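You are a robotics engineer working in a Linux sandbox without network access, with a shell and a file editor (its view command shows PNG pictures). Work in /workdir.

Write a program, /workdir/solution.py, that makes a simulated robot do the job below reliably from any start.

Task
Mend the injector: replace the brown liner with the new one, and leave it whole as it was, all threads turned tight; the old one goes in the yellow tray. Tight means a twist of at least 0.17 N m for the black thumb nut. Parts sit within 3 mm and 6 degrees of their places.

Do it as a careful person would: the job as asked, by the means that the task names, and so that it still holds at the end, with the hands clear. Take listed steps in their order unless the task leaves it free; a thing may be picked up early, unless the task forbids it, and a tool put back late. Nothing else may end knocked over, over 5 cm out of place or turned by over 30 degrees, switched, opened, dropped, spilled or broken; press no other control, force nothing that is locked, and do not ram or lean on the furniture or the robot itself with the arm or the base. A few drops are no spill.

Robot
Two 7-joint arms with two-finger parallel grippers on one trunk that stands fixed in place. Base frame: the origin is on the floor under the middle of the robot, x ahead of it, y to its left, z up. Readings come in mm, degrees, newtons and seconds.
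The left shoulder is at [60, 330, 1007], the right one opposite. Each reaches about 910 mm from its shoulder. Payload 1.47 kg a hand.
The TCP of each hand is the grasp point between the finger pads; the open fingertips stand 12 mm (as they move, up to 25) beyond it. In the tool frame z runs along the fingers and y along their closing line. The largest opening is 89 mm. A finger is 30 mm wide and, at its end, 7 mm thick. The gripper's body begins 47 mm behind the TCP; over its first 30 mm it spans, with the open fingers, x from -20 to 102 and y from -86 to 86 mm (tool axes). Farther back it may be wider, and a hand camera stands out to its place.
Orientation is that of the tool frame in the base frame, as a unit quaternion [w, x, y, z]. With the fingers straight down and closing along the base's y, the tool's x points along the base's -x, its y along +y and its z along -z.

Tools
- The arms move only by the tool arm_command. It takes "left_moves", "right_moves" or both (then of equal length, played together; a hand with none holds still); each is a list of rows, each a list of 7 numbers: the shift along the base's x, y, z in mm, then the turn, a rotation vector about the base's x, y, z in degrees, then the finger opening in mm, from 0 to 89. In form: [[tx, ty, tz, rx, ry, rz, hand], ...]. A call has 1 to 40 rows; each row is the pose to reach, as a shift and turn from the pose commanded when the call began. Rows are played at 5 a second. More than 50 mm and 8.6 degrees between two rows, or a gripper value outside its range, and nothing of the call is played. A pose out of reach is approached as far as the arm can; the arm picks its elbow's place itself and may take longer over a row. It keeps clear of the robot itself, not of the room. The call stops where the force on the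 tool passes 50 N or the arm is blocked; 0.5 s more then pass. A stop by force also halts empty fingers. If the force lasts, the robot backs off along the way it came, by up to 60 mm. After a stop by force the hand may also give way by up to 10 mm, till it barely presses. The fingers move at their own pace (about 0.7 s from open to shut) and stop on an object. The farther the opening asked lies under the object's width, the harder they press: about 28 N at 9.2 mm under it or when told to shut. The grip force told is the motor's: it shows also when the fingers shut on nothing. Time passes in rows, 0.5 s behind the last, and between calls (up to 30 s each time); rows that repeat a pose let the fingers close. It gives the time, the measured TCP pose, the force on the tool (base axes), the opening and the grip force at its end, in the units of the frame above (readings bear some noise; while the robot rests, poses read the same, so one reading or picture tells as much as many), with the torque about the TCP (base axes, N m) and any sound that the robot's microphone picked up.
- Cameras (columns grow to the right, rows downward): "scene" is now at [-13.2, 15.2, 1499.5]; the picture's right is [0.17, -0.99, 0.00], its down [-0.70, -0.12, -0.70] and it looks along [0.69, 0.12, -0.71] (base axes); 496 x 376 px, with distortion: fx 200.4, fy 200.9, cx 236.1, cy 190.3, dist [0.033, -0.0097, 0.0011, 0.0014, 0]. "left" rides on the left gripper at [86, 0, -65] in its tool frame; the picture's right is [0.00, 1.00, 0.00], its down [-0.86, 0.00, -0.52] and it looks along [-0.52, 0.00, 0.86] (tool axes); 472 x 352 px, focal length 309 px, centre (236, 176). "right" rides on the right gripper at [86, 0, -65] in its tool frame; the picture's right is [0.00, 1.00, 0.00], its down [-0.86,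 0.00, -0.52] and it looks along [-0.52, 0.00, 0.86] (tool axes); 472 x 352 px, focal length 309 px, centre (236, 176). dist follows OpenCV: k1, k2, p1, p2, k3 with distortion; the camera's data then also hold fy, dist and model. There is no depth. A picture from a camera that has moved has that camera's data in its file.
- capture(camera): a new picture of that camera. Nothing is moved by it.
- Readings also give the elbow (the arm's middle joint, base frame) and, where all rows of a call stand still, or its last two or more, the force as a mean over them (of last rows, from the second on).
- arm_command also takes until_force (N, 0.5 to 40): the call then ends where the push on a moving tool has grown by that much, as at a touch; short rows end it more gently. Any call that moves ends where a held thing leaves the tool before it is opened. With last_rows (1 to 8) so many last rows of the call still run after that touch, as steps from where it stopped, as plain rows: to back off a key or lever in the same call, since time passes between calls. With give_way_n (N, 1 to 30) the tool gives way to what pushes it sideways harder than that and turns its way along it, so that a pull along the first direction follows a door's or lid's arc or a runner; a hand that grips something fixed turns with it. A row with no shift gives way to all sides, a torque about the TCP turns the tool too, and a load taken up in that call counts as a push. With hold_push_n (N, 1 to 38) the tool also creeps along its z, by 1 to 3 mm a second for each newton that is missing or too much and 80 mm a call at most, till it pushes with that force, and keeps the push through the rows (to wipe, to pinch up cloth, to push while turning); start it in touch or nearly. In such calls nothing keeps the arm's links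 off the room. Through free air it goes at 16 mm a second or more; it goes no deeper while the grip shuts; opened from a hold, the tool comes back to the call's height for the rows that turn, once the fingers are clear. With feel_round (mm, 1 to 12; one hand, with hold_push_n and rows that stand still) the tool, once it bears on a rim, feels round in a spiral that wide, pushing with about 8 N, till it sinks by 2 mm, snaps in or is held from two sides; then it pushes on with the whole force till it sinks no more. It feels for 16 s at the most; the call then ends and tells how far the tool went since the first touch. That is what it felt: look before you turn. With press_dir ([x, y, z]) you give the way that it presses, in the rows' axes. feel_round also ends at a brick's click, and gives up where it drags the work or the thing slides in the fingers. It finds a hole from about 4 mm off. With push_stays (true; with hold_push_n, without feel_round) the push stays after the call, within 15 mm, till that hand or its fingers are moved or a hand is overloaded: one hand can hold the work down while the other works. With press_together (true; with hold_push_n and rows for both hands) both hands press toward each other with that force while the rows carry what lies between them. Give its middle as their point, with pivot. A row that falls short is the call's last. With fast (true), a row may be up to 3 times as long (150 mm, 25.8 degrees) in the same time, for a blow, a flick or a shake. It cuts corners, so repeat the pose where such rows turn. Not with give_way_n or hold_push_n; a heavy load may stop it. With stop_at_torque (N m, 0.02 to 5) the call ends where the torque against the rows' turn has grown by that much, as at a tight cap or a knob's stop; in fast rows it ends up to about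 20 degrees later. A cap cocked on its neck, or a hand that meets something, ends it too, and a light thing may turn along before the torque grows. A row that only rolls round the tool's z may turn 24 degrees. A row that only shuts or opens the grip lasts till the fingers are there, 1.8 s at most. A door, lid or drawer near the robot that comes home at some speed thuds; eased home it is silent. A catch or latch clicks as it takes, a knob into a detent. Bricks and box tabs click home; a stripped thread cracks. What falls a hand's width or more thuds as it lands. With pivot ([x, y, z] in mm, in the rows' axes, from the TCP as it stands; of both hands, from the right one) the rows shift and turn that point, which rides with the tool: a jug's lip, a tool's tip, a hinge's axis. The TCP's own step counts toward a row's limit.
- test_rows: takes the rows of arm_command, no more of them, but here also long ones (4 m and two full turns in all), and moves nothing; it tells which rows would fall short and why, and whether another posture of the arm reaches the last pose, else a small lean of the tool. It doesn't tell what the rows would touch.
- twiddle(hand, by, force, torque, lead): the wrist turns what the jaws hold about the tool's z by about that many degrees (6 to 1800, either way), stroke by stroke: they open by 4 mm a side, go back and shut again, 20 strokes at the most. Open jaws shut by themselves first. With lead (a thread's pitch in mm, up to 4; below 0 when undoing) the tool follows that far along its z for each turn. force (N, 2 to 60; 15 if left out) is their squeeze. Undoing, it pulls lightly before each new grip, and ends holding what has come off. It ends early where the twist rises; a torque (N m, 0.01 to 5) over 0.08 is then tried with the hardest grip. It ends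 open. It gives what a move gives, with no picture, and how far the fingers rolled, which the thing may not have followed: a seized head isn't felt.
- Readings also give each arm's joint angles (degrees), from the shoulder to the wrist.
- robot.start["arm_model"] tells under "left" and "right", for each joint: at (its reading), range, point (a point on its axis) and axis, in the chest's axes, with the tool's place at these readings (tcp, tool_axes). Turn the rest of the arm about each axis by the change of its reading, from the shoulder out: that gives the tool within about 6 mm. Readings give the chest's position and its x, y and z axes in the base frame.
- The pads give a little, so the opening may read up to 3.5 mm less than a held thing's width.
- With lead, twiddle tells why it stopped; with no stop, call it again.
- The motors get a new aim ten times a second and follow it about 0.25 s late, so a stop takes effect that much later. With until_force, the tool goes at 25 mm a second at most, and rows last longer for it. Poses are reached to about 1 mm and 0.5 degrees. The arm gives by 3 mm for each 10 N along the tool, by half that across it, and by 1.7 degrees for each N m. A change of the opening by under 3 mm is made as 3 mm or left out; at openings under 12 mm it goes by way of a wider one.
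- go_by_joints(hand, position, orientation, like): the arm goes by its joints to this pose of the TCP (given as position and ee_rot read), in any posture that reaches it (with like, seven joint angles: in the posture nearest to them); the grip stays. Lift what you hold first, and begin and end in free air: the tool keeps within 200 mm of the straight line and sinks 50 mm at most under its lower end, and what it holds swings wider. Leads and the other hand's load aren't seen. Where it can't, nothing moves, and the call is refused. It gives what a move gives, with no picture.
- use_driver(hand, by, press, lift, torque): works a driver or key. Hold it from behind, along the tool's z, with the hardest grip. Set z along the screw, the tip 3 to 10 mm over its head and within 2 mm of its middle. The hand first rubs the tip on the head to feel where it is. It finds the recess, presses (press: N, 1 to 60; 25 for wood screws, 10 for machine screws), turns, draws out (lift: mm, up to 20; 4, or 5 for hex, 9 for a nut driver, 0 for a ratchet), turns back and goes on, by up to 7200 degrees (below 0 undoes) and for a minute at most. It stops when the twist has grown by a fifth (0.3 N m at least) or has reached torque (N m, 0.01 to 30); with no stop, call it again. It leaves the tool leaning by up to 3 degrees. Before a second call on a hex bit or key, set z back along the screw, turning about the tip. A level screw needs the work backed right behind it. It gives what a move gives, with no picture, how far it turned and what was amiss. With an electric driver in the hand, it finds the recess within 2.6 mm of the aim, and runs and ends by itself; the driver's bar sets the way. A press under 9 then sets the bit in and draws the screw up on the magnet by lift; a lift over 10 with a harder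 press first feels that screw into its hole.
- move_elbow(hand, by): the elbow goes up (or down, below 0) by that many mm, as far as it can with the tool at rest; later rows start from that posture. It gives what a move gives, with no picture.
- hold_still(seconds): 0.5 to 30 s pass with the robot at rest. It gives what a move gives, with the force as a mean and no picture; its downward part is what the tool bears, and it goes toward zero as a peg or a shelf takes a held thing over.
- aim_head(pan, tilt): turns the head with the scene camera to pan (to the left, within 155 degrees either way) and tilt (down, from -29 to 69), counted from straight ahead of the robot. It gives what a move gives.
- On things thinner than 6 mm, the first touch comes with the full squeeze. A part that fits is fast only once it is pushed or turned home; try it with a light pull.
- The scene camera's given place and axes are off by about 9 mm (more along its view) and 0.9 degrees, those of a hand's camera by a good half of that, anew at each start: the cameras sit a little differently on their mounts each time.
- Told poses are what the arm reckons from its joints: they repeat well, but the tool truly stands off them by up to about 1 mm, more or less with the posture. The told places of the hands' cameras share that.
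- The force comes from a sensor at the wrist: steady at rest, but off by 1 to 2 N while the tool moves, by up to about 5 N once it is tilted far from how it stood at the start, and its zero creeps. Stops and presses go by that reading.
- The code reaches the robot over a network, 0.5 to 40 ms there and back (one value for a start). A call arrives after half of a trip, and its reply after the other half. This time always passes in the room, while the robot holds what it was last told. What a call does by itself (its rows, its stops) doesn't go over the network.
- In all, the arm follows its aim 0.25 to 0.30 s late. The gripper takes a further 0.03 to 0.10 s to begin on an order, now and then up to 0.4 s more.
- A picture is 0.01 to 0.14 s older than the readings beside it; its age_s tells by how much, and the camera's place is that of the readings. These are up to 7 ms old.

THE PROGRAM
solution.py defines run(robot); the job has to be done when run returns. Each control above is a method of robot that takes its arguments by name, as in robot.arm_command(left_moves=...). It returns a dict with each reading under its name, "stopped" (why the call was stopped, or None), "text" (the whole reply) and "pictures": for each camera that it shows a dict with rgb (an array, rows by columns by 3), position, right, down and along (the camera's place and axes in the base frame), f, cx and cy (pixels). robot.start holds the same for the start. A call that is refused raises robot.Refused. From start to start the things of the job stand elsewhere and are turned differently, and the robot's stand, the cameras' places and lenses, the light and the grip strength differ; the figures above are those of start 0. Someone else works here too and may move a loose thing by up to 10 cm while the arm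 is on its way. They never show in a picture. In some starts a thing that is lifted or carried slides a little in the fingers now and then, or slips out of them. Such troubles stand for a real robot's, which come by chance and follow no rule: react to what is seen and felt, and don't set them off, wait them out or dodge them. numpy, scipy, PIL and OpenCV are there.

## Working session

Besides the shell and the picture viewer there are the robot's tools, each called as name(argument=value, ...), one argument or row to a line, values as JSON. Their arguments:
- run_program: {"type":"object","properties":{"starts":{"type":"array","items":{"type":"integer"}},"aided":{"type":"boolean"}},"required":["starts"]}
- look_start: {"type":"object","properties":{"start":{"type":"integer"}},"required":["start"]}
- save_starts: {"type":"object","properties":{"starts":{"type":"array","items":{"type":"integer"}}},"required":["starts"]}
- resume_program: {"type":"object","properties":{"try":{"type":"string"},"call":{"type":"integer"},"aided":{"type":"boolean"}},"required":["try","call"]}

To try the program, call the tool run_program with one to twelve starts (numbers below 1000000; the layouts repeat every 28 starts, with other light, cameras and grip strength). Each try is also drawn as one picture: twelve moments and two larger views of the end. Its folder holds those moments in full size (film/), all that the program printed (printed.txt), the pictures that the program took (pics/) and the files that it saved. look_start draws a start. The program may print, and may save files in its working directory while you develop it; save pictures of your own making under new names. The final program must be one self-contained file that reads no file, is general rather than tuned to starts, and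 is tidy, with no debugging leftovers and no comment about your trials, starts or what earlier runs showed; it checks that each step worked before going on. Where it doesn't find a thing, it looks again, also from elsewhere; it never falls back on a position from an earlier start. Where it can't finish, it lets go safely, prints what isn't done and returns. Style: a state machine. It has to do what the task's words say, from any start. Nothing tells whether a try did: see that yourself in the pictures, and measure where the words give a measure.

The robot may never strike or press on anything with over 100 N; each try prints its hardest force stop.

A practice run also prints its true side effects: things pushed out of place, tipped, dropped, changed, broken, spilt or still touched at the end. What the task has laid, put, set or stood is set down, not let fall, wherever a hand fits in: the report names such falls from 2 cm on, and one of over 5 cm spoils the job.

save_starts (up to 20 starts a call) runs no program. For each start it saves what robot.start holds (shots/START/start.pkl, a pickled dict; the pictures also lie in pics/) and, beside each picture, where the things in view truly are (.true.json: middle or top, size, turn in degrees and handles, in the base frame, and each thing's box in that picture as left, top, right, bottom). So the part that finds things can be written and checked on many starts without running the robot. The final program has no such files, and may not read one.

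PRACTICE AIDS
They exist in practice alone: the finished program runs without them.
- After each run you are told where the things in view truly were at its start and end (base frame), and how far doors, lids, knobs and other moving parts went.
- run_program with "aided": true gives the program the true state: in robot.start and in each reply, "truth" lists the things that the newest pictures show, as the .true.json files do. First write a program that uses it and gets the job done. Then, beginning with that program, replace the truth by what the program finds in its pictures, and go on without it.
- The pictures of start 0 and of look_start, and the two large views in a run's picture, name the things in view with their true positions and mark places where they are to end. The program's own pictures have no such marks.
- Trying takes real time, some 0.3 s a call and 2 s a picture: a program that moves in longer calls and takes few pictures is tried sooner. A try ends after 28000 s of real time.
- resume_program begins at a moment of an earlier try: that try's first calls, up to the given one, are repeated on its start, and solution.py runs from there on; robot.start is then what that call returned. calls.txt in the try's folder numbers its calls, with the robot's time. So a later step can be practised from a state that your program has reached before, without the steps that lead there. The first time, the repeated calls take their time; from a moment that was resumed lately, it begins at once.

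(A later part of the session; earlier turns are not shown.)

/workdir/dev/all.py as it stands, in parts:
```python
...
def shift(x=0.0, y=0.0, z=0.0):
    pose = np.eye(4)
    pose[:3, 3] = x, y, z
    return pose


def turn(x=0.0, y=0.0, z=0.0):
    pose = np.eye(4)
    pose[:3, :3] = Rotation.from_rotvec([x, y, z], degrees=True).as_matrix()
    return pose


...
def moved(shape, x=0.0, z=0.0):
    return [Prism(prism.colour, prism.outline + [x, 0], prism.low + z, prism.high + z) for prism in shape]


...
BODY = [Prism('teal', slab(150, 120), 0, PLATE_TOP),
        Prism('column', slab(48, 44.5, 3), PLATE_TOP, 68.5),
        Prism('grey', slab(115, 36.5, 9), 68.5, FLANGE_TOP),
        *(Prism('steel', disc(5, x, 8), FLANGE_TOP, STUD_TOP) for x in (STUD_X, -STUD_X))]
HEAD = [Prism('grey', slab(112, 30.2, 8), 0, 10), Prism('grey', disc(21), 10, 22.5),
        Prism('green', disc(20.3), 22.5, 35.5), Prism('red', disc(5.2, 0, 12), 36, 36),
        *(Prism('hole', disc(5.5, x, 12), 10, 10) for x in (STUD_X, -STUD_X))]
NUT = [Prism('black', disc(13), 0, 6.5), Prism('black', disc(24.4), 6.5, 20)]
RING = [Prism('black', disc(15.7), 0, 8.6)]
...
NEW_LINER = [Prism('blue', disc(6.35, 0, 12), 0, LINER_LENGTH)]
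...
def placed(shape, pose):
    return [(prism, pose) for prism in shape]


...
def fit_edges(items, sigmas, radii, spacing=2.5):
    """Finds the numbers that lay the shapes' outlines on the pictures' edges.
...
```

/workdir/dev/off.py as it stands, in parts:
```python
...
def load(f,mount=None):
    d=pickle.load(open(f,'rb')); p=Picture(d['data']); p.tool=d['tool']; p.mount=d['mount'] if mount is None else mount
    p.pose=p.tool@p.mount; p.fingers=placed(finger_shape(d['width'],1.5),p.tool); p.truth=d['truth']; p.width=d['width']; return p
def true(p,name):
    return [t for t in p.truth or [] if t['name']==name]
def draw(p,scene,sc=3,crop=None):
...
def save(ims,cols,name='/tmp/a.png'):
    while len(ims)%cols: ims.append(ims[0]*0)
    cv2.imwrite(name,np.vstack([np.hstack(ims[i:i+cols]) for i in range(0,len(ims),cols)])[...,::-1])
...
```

View /tmp/a.png

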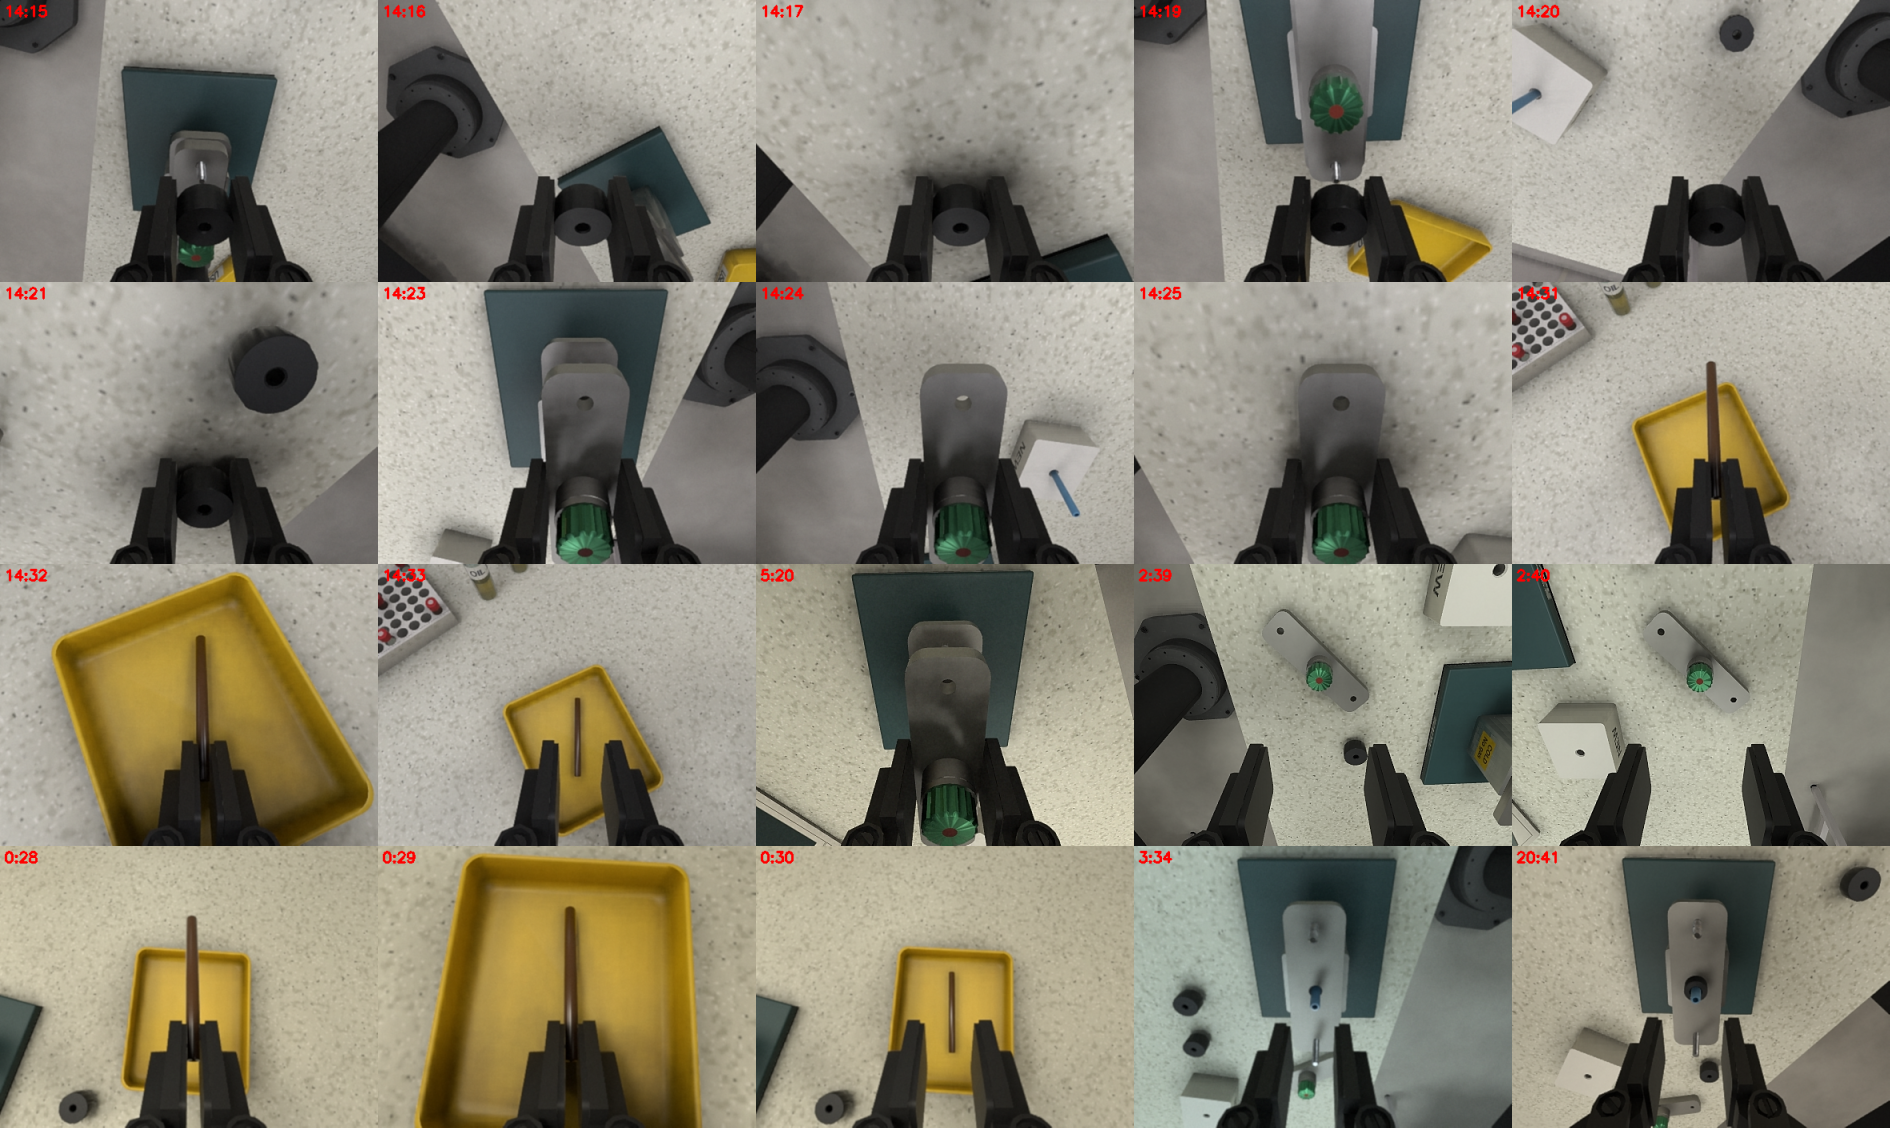

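```bash
cd /workdir; c(){ sed -n "$2" runs/$1/trace.txt | sed 's/ -> \[[^]]*\]//; s/J\[.*, \([-0-9]*\)\] /J7=\1 /' | cut -c1-${3:-330}; echo; }
c 013_start9 '396,420p' 130; c 014_start0 '288,298p'; c 014_start23 '273,280p' 150; grep -n "stop_at_torque" runs/014_start0/calls.txt | tail -2 | cut -c1-300
```

```text
396 702.2 arm 14x[  0.    0.    0.    0.    0.  270.   33.9] w33.9 g0 F[-0.3, 0.3, 0.0] T[-0.04, -0.06, 0.02] J7=133 
397 703.6 arm 3x[ 0.   0.   0.   0.   0.   0.  14.4] w24.8 g27 F[-0.4, 0.3, 0.2] T[-0.02, -0.05, 0.04] J7=134 
398 704.6 arm 2x[-0.  -0.  -0.8  0.   0.   0.  14.4] w24.8 g28 F[-1.1, 0.5, 2.3] T[0.01, -0.05, 0.04] J7=134 
399 705.4 arm 13x[   0.     0.     0.     0.     0.  -270.    14.4] stop_at_torque=0.12 w24.8 g28 F[0.6, -0.2, 0.3] T[-0.05, -0.04
400 706.6 arm 2x[ 0.   0.   0.   0.   0.   0.  33.9] w33.9 g0 F[-0.3, 0.3, 0.0] T[-0.02, -0.06, 0.03] J7=127 
401 707.5 arm 2x[ 0.   0.   0.1  0.   0.   0.  33.9] w33.9 g0 F[-0.2, 0.2, 0.0] T[-0.01, -0.05, 0.02] J7=127 
402 708.5 arm 2x[ 0.   0.   0.   0.   0.   6.8 33.9] w33.9 g0 F[-0.4, 0.2, -0.1] T[-0.02, -0.07, 0.03] J7=133 
403 709.8 arm 3x[ 0.   0.   0.   0.   0.   0.  14.4] w24.8 g28 F[-0.8, 0.1, 0.1] T[-0.02, -0.07, 0.03] J7=133 
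404 711.0 arm 3x[  0.    0.    0.    0.    0.  -10.   14.4] w24.8 g28 F[-0.5, 0.4, -0.2] T[-0.02, -0.09, 0.11] J7=124 
405 712.1 arm 3x[  0.    0.    0.    0.    0.  -10.   14.4] w24.8 g28 F[-1.7, 0.1, 0.7] T[-0.05, -0.17, 0.15] J7=114 
406 713.3 arm 3x[  0.    0.    0.    0.    0.  -10.   14.4] w24.8 g28 F[-0.9, 0.4, 0.0] T[-0.1, -0.09, 0.3] J7=105 
407 714.4 arm 3x[  0.    0.    0.    0.    0.  -10.   14.4] w24.8 g27 F[1.7, -0.4, 0.0] T[0.05, -0.1, 0.13] J7=95 
408 715.6 arm 3x[  0.    0.    0.    0.    0.  -10.   14.4] w24.1 g26 F[1.3, 1.8, 0.1] T[-0.07, -0.16, 0.27] J7=86 
409 716.8 arm 3x[  0.    0.    0.    0.    0.  -10.   14.4] w24.5 g27 F[2.6, 1.1, -0.2] T[-0.08, -0.15, 0.4] J7=76 
410 717.9 arm 2x[ 0.   0.   0.   0.   0.   0.  33.9] w33.6 g0 F[-0.2, 0.4, 0.1] T[-0.05, -0.04, 0.02] J7=76 
411 718.9 arm 2x[ 0.   0.   0.3  0.   0.   0.  33.9] w33.6 g0 F[-0.1, 0.3, 0.1] T[-0.03, -0.02, 0.03] J7=76 
412 720.2 arm 4x[ 0.   0.   0.   0.   0.  59.9 33.9] w33.6 g0 F[-0.4, 0.3, 0.1] T[-0.04, -0.07, 0.02] J7=133 
413 721.6 arm 3x[ 0.   0.   0.   0.   0.   0.  14.4] w24.5 g25 F[-1.9, 0.6, 1.5] T[-0.01, -0.15, -0.01] J7=133 
414 722.7 arm 3x[  0.    0.    0.    0.    0.  -10.   14.4] w24.8 g26 F[-0.9, -0.1, 0.4] T[-0.07, -0.18, 0.19] J7=124 
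415 723.9 arm 3x[  0.    0.    0.    0.    0.  -10.   14.4] w24.8 g26 F[-1.6, 0.5, 0.6] T[-0.04, -0.05, 0.13] J7=114 
416 725.0 arm 3x[  0.    0.    0.    0.    0.  -10.   14.4] w24.5 g25 F[0.1, -0.7, -0.1] T[-0.06, -0.11, 0.27] J7=105 
417 726.3 arm 3x[  0.    0.    0.    0.    0.  -10.   14.4] w24.8 g27 F[2.9, 1.3, 0.0] T[-0.01, -0.06, 0.25] J7=95 
418 727.5 arm 3x[  0.    0.    0.    0.    0.  -10.   14.4] w24.8 g26 F[0.6, 0.1, 0.1] T[-0.01, -0.06, 0.16] J7=85 
419 728.6 arm 3x[  0.    0.    0.    0.    0.  -10.   14.4] w24.1 g25 F[-0.9, -1.4, 0.4] T[-0.05, -0.16, 0.23] J7=75 
420 729.8 arm 3x[  0.    0.    0.    0.    0.  -10.   14.4] w24.8 g27 F[4.9, -1.7, 0.0] T[0.04, -0.07, 0.25] J7=66 

288 568.2 arm 15x[   0.     0.    -0.8    0.     0.  -270.    14.4] stop_at_torque=0.12 w24.8 g25 F[-1.3, 2.2, 0.7] T[0.05, -0.09, 0.04] J7=-135 
289 572.0 arm 15x[  0.    0.    0.2   0.    0.  269.9  33.9] w33.5 g0 F[0.0, -0.1, 0.0] T[0.04, 0.01, -0.01] J7=116 
290 573.6 arm 15x[   0.     0.    -0.8    0.     0.  -270.    14.4] stop_at_torque=0.12 w24.5 g24 F[0.6, -0.5, 0.0] T[-0.03, -0.06, -0.06] J7=108 stopped in row 5 (left hand): the torque grew by the amount asked; the commanded pose is now the measured one
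291 575.2 arm 4x[ 0.   0.   0.2  0.   0.   8.8 33.9] w33.5 g0 F[-0.3, -0.1, -0.2] T[0.02, -0.04, -0.01] J7=116 
292 580.2 arm 27x[   0.     0.     0.     0.     0.  -120.    14.4] stop_at_torque=0.3 w24.0 g26 F[0.2, 0.3, 0.3] T[-0.04, 0.15, -0.15] J7=78 stopped in row 12 (left hand): the torque grew by the amount asked; the commanded pose is now the measured one
293 581.9 arm 5x[ 0.   0.   0.1  0.   0.  40.7 33.9] w33.5 g0 F[0.0, 0.0, 0.0] T[0.03, 0.01, -0.01] J7=116 
294 584.0 arm 27x[   0.     0.     0.     0.     0.  -120.    14.4] stop_at_torque=0.25 w24.0 g25 F[-2.1, -0.4, 1.6] T[0.13, 0.0, -0.22] J7=107 stopped in row 6 (left hand): the torque grew by the amount asked; the commanded pose is now the measured one
295 585.6 arm 4x[ 0.   0.   0.1  0.   0.  10.  33.9] w33.5 g0 F[-0.3, 0.1, 0.2] T[-0.02, -0.04, -0.01] J7=117 
296 587.6 arm 27x[   0.     0.     0.     0.     0.  -120.    14.4] stop_at_torque=0.2 w24.0 g25 F[1.2, 0.5, 0.2] T[0.05, -0.11, -0.19] J7=107 stopped in row 6 (left hand): the torque grew by the amount asked; the commanded pose is now the measured one
297 589.1 arm 4x[ 0.   0.   0.   0.   0.   9.9 33.9] w33.5 g0 F[-0.2, -0.5, 0.1] T[0.09, -0.02, -0.01] J7=117 
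298 590.1 arm 2x[ 0.   0.  32.5 -0.   0.   0.  33.9] w33.5 g0 F[-0.3, -0.2, 0.1] T[0.05, -0.04, -0.01] J7=118 

273 565.1 arm 15x[   0.     0.    -0.8    0.     0.  -270.    14.4] stop_at_torque=0.12 w24.4 g25 F[0.5, -0.4, 0.2] T[0.06, -0.01, 0.05] J7=-137 stopp
274 569.0 arm 15x[  0.    0.    1.5   0.    0.  268.7  33.9] w33.7 g0 F[0.0, -0.1, 0.4] T[0.01, 0.0, 0.01] J7=115 
275 572.9 arm 27x[   0.     0.     0.     0.     0.  -120.    14.4] stop_at_torque=0.3 w24.8 g25 F[1.5, 0.1, 0.0] T[0.02, -0.01, -0.09] J7=88 stopped 
276 574.6 arm 5x[ 0.   0.   0.1  0.   0.  29.4 33.9] w33.7 g0 F[0.0, -0.2, 0.0] T[0.03, 0.0, -0.01] J7=116 
277 576.4 arm 27x[   0.     0.     0.     0.     0.  -120.    14.4] stop_at_torque=0.25 w24.4 g25 F[-0.2, -0.5, 0.4] T[0.07, -0.05, -0.07] J7=116 stop
278 578.0 arm 4x[ 0.   0.   0.   0.   0.   0.2 33.9] w33.7 g0 F[-0.2, -0.1, 0.1] T[0.01, -0.03, 0.01] J7=116 
279 579.6 arm 27x[   0.     0.     0.     0.     0.  -120.    14.4] stop_at_torque=0.2 w24.1 g25 F[-0.3, -0.5, 0.6] T[0.06, 0.08, -0.19] J7=115 stoppe
280 581.1 arm 4x[ 0.   0.   0.2  0.   0.   0.8 33.9] w33.7 g0 F[-0.1, -0.1, 0.2] T[0.02, -0.01, 0.0] J7=116 
```

```bash
cd /workdir
c(){ sed -n "$2" runs/$1/trace.txt | sed 's/J\[.*, \([-0-9]*\)\] /J7=\1 /' | cut -c1-${3:-330}; echo; }
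c 014_start0 '219,238p' 190;  cat > /tmp/t.py <<'E'
exec(open('/workdir/dev/off.py').read())
ims=[]
for d,k,sh in [('014_start3',34,moved(NEW_LINER,0,16)),('014_start20',41,moved(RING,0,76)+moved(NEW_LINER,0,16)),('014_start0',44,moved(HEAD,0,76)),('014_start23',53,moved(HEAD,0,76)+moved(NUT,45,91)+moved(NUT,-45,86))]:
    p=load(f'/workdir/runs/{d}/v{k:03d}.pkl'); t=true(p,'injector body')[0]
    B=shift(*t['centre'][:2],750)@turn(z=t['yaw'])
    n,q=fit_edges([(p,BODY,placed(sh,B),lambda n:(p.pose,B@shift(*n[:2])@turn(z=n[2])))],[5,5,3],[5,3,2,2]); B=B@shift(*n[:2])@turn(z=n[2])
    c=(186,130,286,230) if k!=53 else (186,150,286,250)
    ims+= [draw(p,[],5,c),draw(p,placed(BODY[2:]+sh,B),5,c)]
save(ims,4)
E
python3 /tmp/t.py
```

```text
219 428.1 arm 2x[-0.8 -0.6 -0.3  0.3  0.2  0.4 20.2] -> [670.4, 250.4, 881.5] w30.0 g25 F[-0.4, 0.0, -0.9] T[0.01, -0.06, 0.0] J7=-97 
220 capture left v041
221 429.2 arm 2x[ 0.1  0.3 -1.4 -0.2 -0.5 -0.2 20.2] -> [670.0, 250.9, 879.9] w30.0 g25 F[-0.4, 0.0, -0.9] T[0.01, -0.06, -0.01] J7=-97 
222 430.1 arm 2x[ 0.5 -0.2  0.2  0.2  0.1 -0.1 20.2] -> [670.0, 250.8, 880.0] w30.0 g25 F[-0.5, -0.2, -1.0] T[0.04, -0.08, 0.0] J7=-97 
223 431.1 arm 2x[ 0.5 -0.1  0.1  0.2  0.1 -0.1 20.2] -> [671.3, 250.4, 880.6] w30.0 g25 F[-0.4, -0.3, -1.1] T[0.05, -0.05, 0.0] J7=-97 
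224 433.4 arm 29x[  0.    0.  -33.5   0.    0.    0.   20.2] until_force=3.0 -> [670.9, 250.5, 872.5] w30.0 g25 F[-0.7, -0.6, -1.1] T[0.11, 0.01, -0.04] J7=-97 stopped in row 9 (left hand): 
225 436.6 arm 23x[  0.4  -0.1 -25.4   0.    0.    0.   20.2] until_force=3.0 -> [671.2, 250.6, 860.7] w30.0 g25 F[-0.6, -0.6, -1.1] T[0.11, -0.02, -0.01] J7=-97 stopped in row 13 (left hand)
226 438.3 arm 13x[  0.1  -0.2 -13.6   0.    0.    0.   20.2] until_force=3.0 -> [671.0, 249.8, 855.4] w30.0 g25 F[-0.5, -0.1, -1.2] T[0.07, 0.01, -0.03] J7=-97 stopped in row 6 (left hand): 
227 439.4 arm 8x[ 0.3  0.6 -8.3  0.   0.   0.  20.2] until_force=3.0 -> [671.0, 250.0, 855.0] w30.0 g26 F[-1.0, -0.4, -1.4] T[0.11, -0.04, -0.04] J7=-97 stopped in row 3 (left hand): the for
228 capture left v042
229 440.4 arm 2x[-0.5  0.7 25.1 -0.2 -0.1 -0.1 20.2] -> [671.1, 251.3, 880.2] w30.0 g25 F[-0.4, -0.5, -1.3] T[0.08, -0.04, 0.0] J7=-97 
230 441.4 arm 2x[-0.6 -0.6 -0.1 -0.3  0.  -0.2 20.2] -> [670.3, 250.4, 880.0] w30.0 g24 F[-0.3, -0.2, -1.2] T[0.04, -0.03, -0.01] J7=-98 
231 442.3 arm 2x[ 0.2  0.3  0.1  0.2  0.1  0.4 20.2] -> [670.2, 250.4, 879.6] w30.0 g26 F[0.0, -0.3, -1.1] T[0.06, 0.01, -0.01] J7=-97 
232 capture left v043
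233 443.4 arm 2x[ 0.4  0.4  0.6  0.2  0.1 -0.1 20.2] -> [671.0, 251.5, 880.2] w30.0 g25 F[0.0, -0.4, -0.9] T[0.07, 0.01, -0.01] J7=-97 
234 444.4 arm 2x[-0.4 -0.7 -0.  -0.3  0.  -0.1 20.2] -> [671.0, 250.4, 880.3] w30.0 g25 F[-0.3, -0.2, -0.9] T[0.04, -0.04, 0.01] J7=-97 
235 445.3 arm 2x[-0.4  0.4 -0.1  0.2  0.1 -0.2 20.2] -> [670.0, 250.8, 880.9] w30.0 g25 F[-0.4, -0.2, -1.0] T[0.05, -0.04, 0.0] J7=-97 
236 451.1 arm 30x[  0.    0.  -33.7   0.    0.    0.   20.2] until_force=3.0 -> [670.3, 251.0, 852.4] w30.0 g26 F[-0.7, -0.6, 0.1] T[0.04, -0.04, 0.0] J7=-97 stopped in row 26 (left hand): t
237 452.4 arm 6x[-0.3 -0.2 -5.2  0.   0.   0.  20.2] until_force=3.0 -> [670.4, 251.0, 852.3] w30.0 g25 F[-0.4, -0.6, 0.7] T[0.03, -0.03, 0.0] J7=-97 stopped in row 4 (left hand): the force 
238 453.6 arm 2x[ 0.   0.   0.   0.   0.   0.  44.2] -> [670.4, 251.1, 852.3] w43.5 g0 F[-0.4, -0.4, 0.1] T[0.08, -0.05, 0.0] J7=-97 
```

View /tmp/a.png

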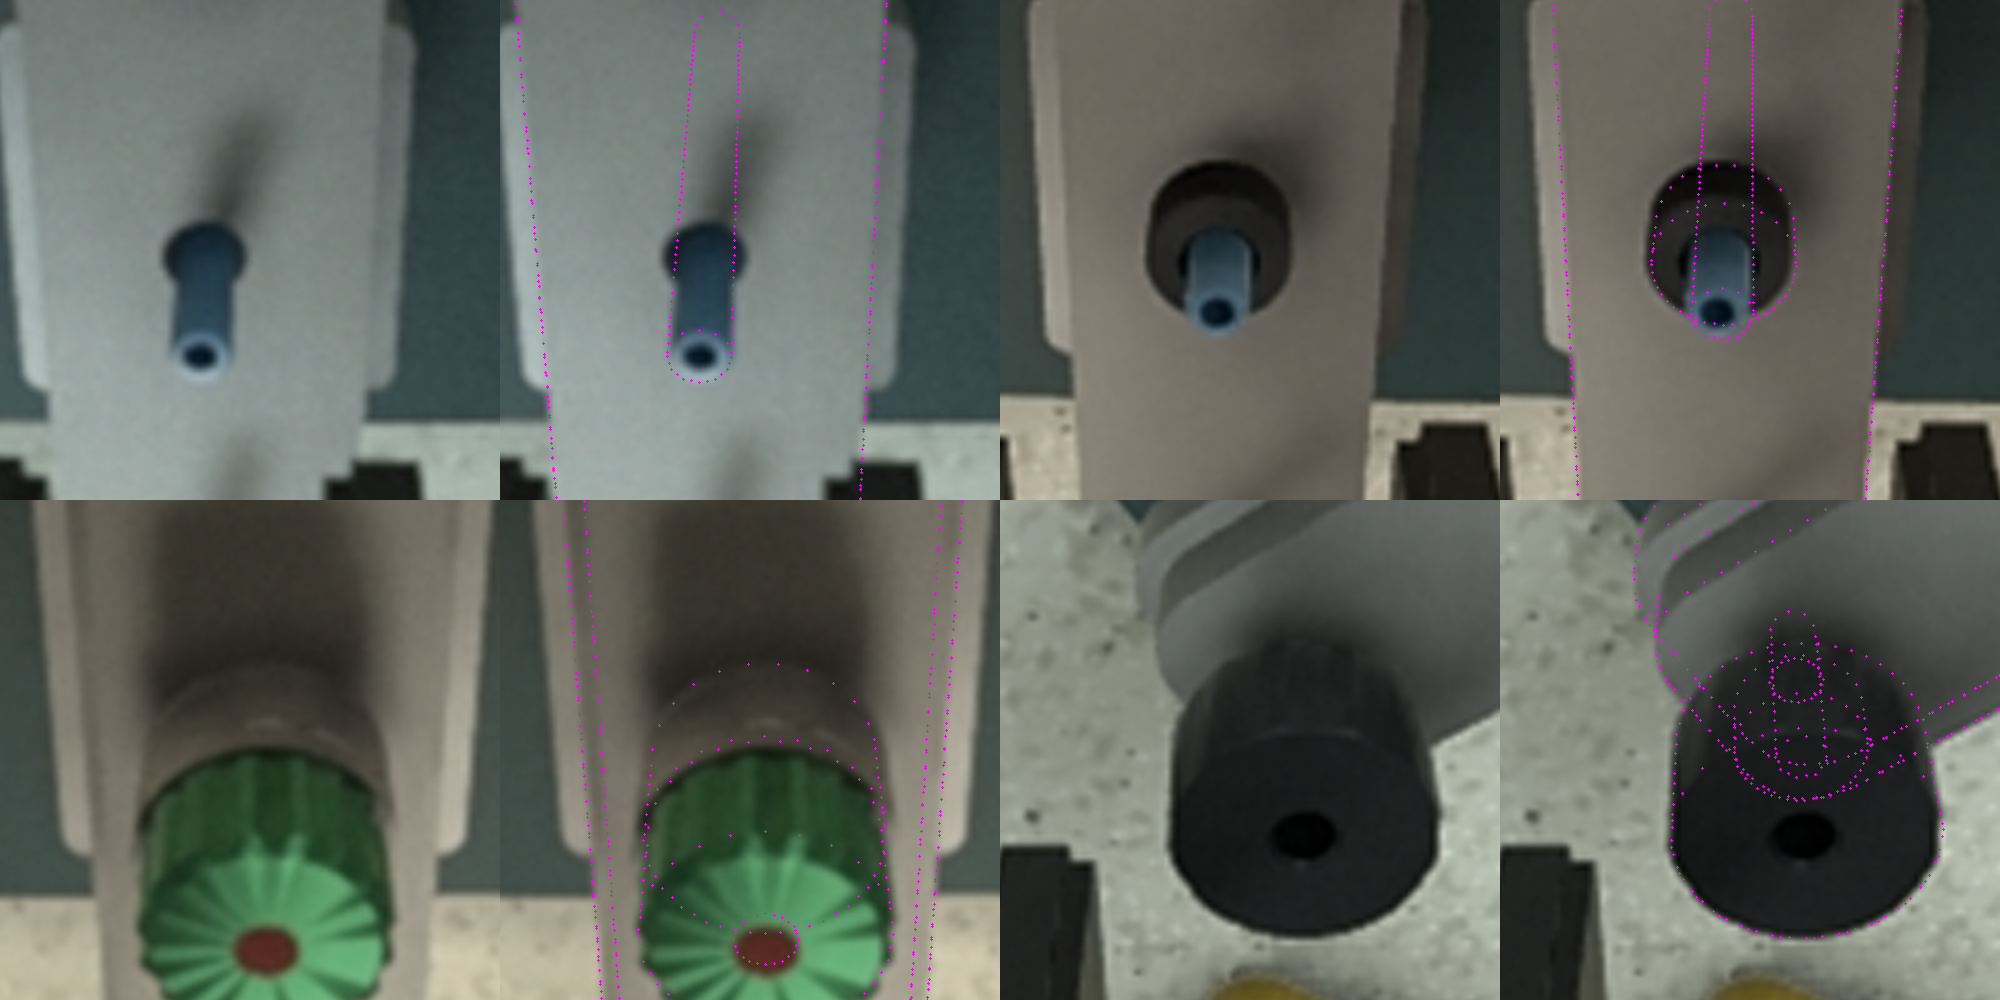

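```bash
cd /workdir; ls dev runs; wc -l dev/*.py; cat dev/build.sh dev/debug.py
```

```text
dev:
all.py
base.py
build.sh
debug.py
mont.py
off.py
ortho.py
p1_geom.py
p2_model.py
p3_fit.py
p4_find.py
p5_hand.py
p6_job.py
t_cal.py
t_dims.py
t_model.py
x_calib.py

runs:
002_start1
004_start6
005_start9
006_start9
007_start9
008_start9
009_start9
010_start9
011_start9
012_start0
012_start11
012_start14
012_start2
012_start20
012_start24
012_start5
012_start6
013_start14
013_start9
014_start0
014_start14
014_start2
014_start20
014_start23
014_start3
014_start5
014_start7
  1087 dev/all.py
    61 dev/base.py
    42 dev/debug.py
    12 dev/mont.py
    21 dev/off.py
    21 dev/ortho.py
   128 dev/p1_geom.py
    74 dev/p2_model.py
   134 dev/p3_fit.py
    94 dev/p4_find.py
   174 dev/p5_hand.py
   483 dev/p6_job.py
    16 dev/t_cal.py
    28 dev/t_dims.py
    29 dev/t_model.py
    20 dev/x_calib.py
  2424 total
#!/bin/bash
# build.sh [final]  : debug build keeps lines with dbg( ; final drops them
cd /workdir/dev
cat p1_geom.py p2_model.py p3_fit.py p4_find.py p5_hand.py ${JOB:-p6_job.py} > all.py
if [ "$1" = final ]; then grep -v 'dbg(' all.py > ../solution.py; else cat all.py debug.py > ../solution.py; fi
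python3 -m py_compile ../solution.py


# ======== development logging
import pickle as _pickle, time as _time
np.set_printoptions(precision=1, suppress=True, linewidth=170)
_LOG = []
_LAST = {}
_look = Hand.look
def _logged_look(self):
    p = _look(self)
    _LOG.append(dict(data=_LAST['pic'], tool=p.tool, width=self.width, mount=self.mount, truth=_LAST.get('truth'), clock=self.reply['clock'], tag=_LAST.get('tag')))
    _pickle.dump(_LOG[-1], open('v%03d.pkl' % (len(_LOG) - 1), 'wb'))
    return p
Hand.look = _logged_look
class _Spy:
    def __init__(s, robot):
        s.r = robot; s.start = robot.start; s.Refused = robot.Refused; s.f = open('trace.txt', 'w'); s.n = 0
    def __getattr__(s, name):
        def call(**kw):
            s.n += 1
            r = getattr(s.r, name)(**kw)
            if name == 'capture':
                _LAST['pic'] = r['pictures'][kw['camera']]; _LAST['truth'] = r.get('truth')
                if kw['camera'] == 'scene': _pickle.dump(_LAST['pic'], open('scene%d.pkl' % s.n, 'wb'))
                s.f.write('%d capture %s v%03d\n' % (s.n, kw['camera'], len(_LOG)))
            elif 'clock' in r:
                rows = kw.get('left_moves')
                arg = ('%dx%s' % (len(rows), np.round(rows[-1], 1)) if rows else '') + ''.join(' %s=%s' % (k, v) for k, v in kw.items() if not k.endswith('_moves') and k not in ('like', 'orientation'))
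                ex = ' | '.join(l for l in r['text'].split('\n') if not l.startswith(('clock', 'left_', 'right_', 'chest', 'head pan', 'left joints', 'right joints')))
                s.f.write('%d %.1f %s %s -> %s w%.1f g%.0f F%s T%s J%s %s\n' % (s.n, r['clock'], name[:3], arg, r['left_position'], r['left_width'], r['left_grasp_force'], r['left_ft_force'], r['left_ft_torque'], [round(j) for j in r['left_joint angles']], ex[:260]))
                _LAST['clock'] = r['clock']
            _LAST['n'] = s.n
            s.f.flush()
            return r
        return call
def dbg(*a):
    print('[%d %.0fs v%d]' % (_LAST.get('n', 0), _LAST.get('clock', 0), len(_LOG) - 1), *[round(x, 2) if isinstance(x, float) else x for x in a])
_run = run
def run(robot):
    t = _time.time()
    try: _run(_Spy(robot))
    finally: print('real time %.0f s' % (_time.time() - t))
```

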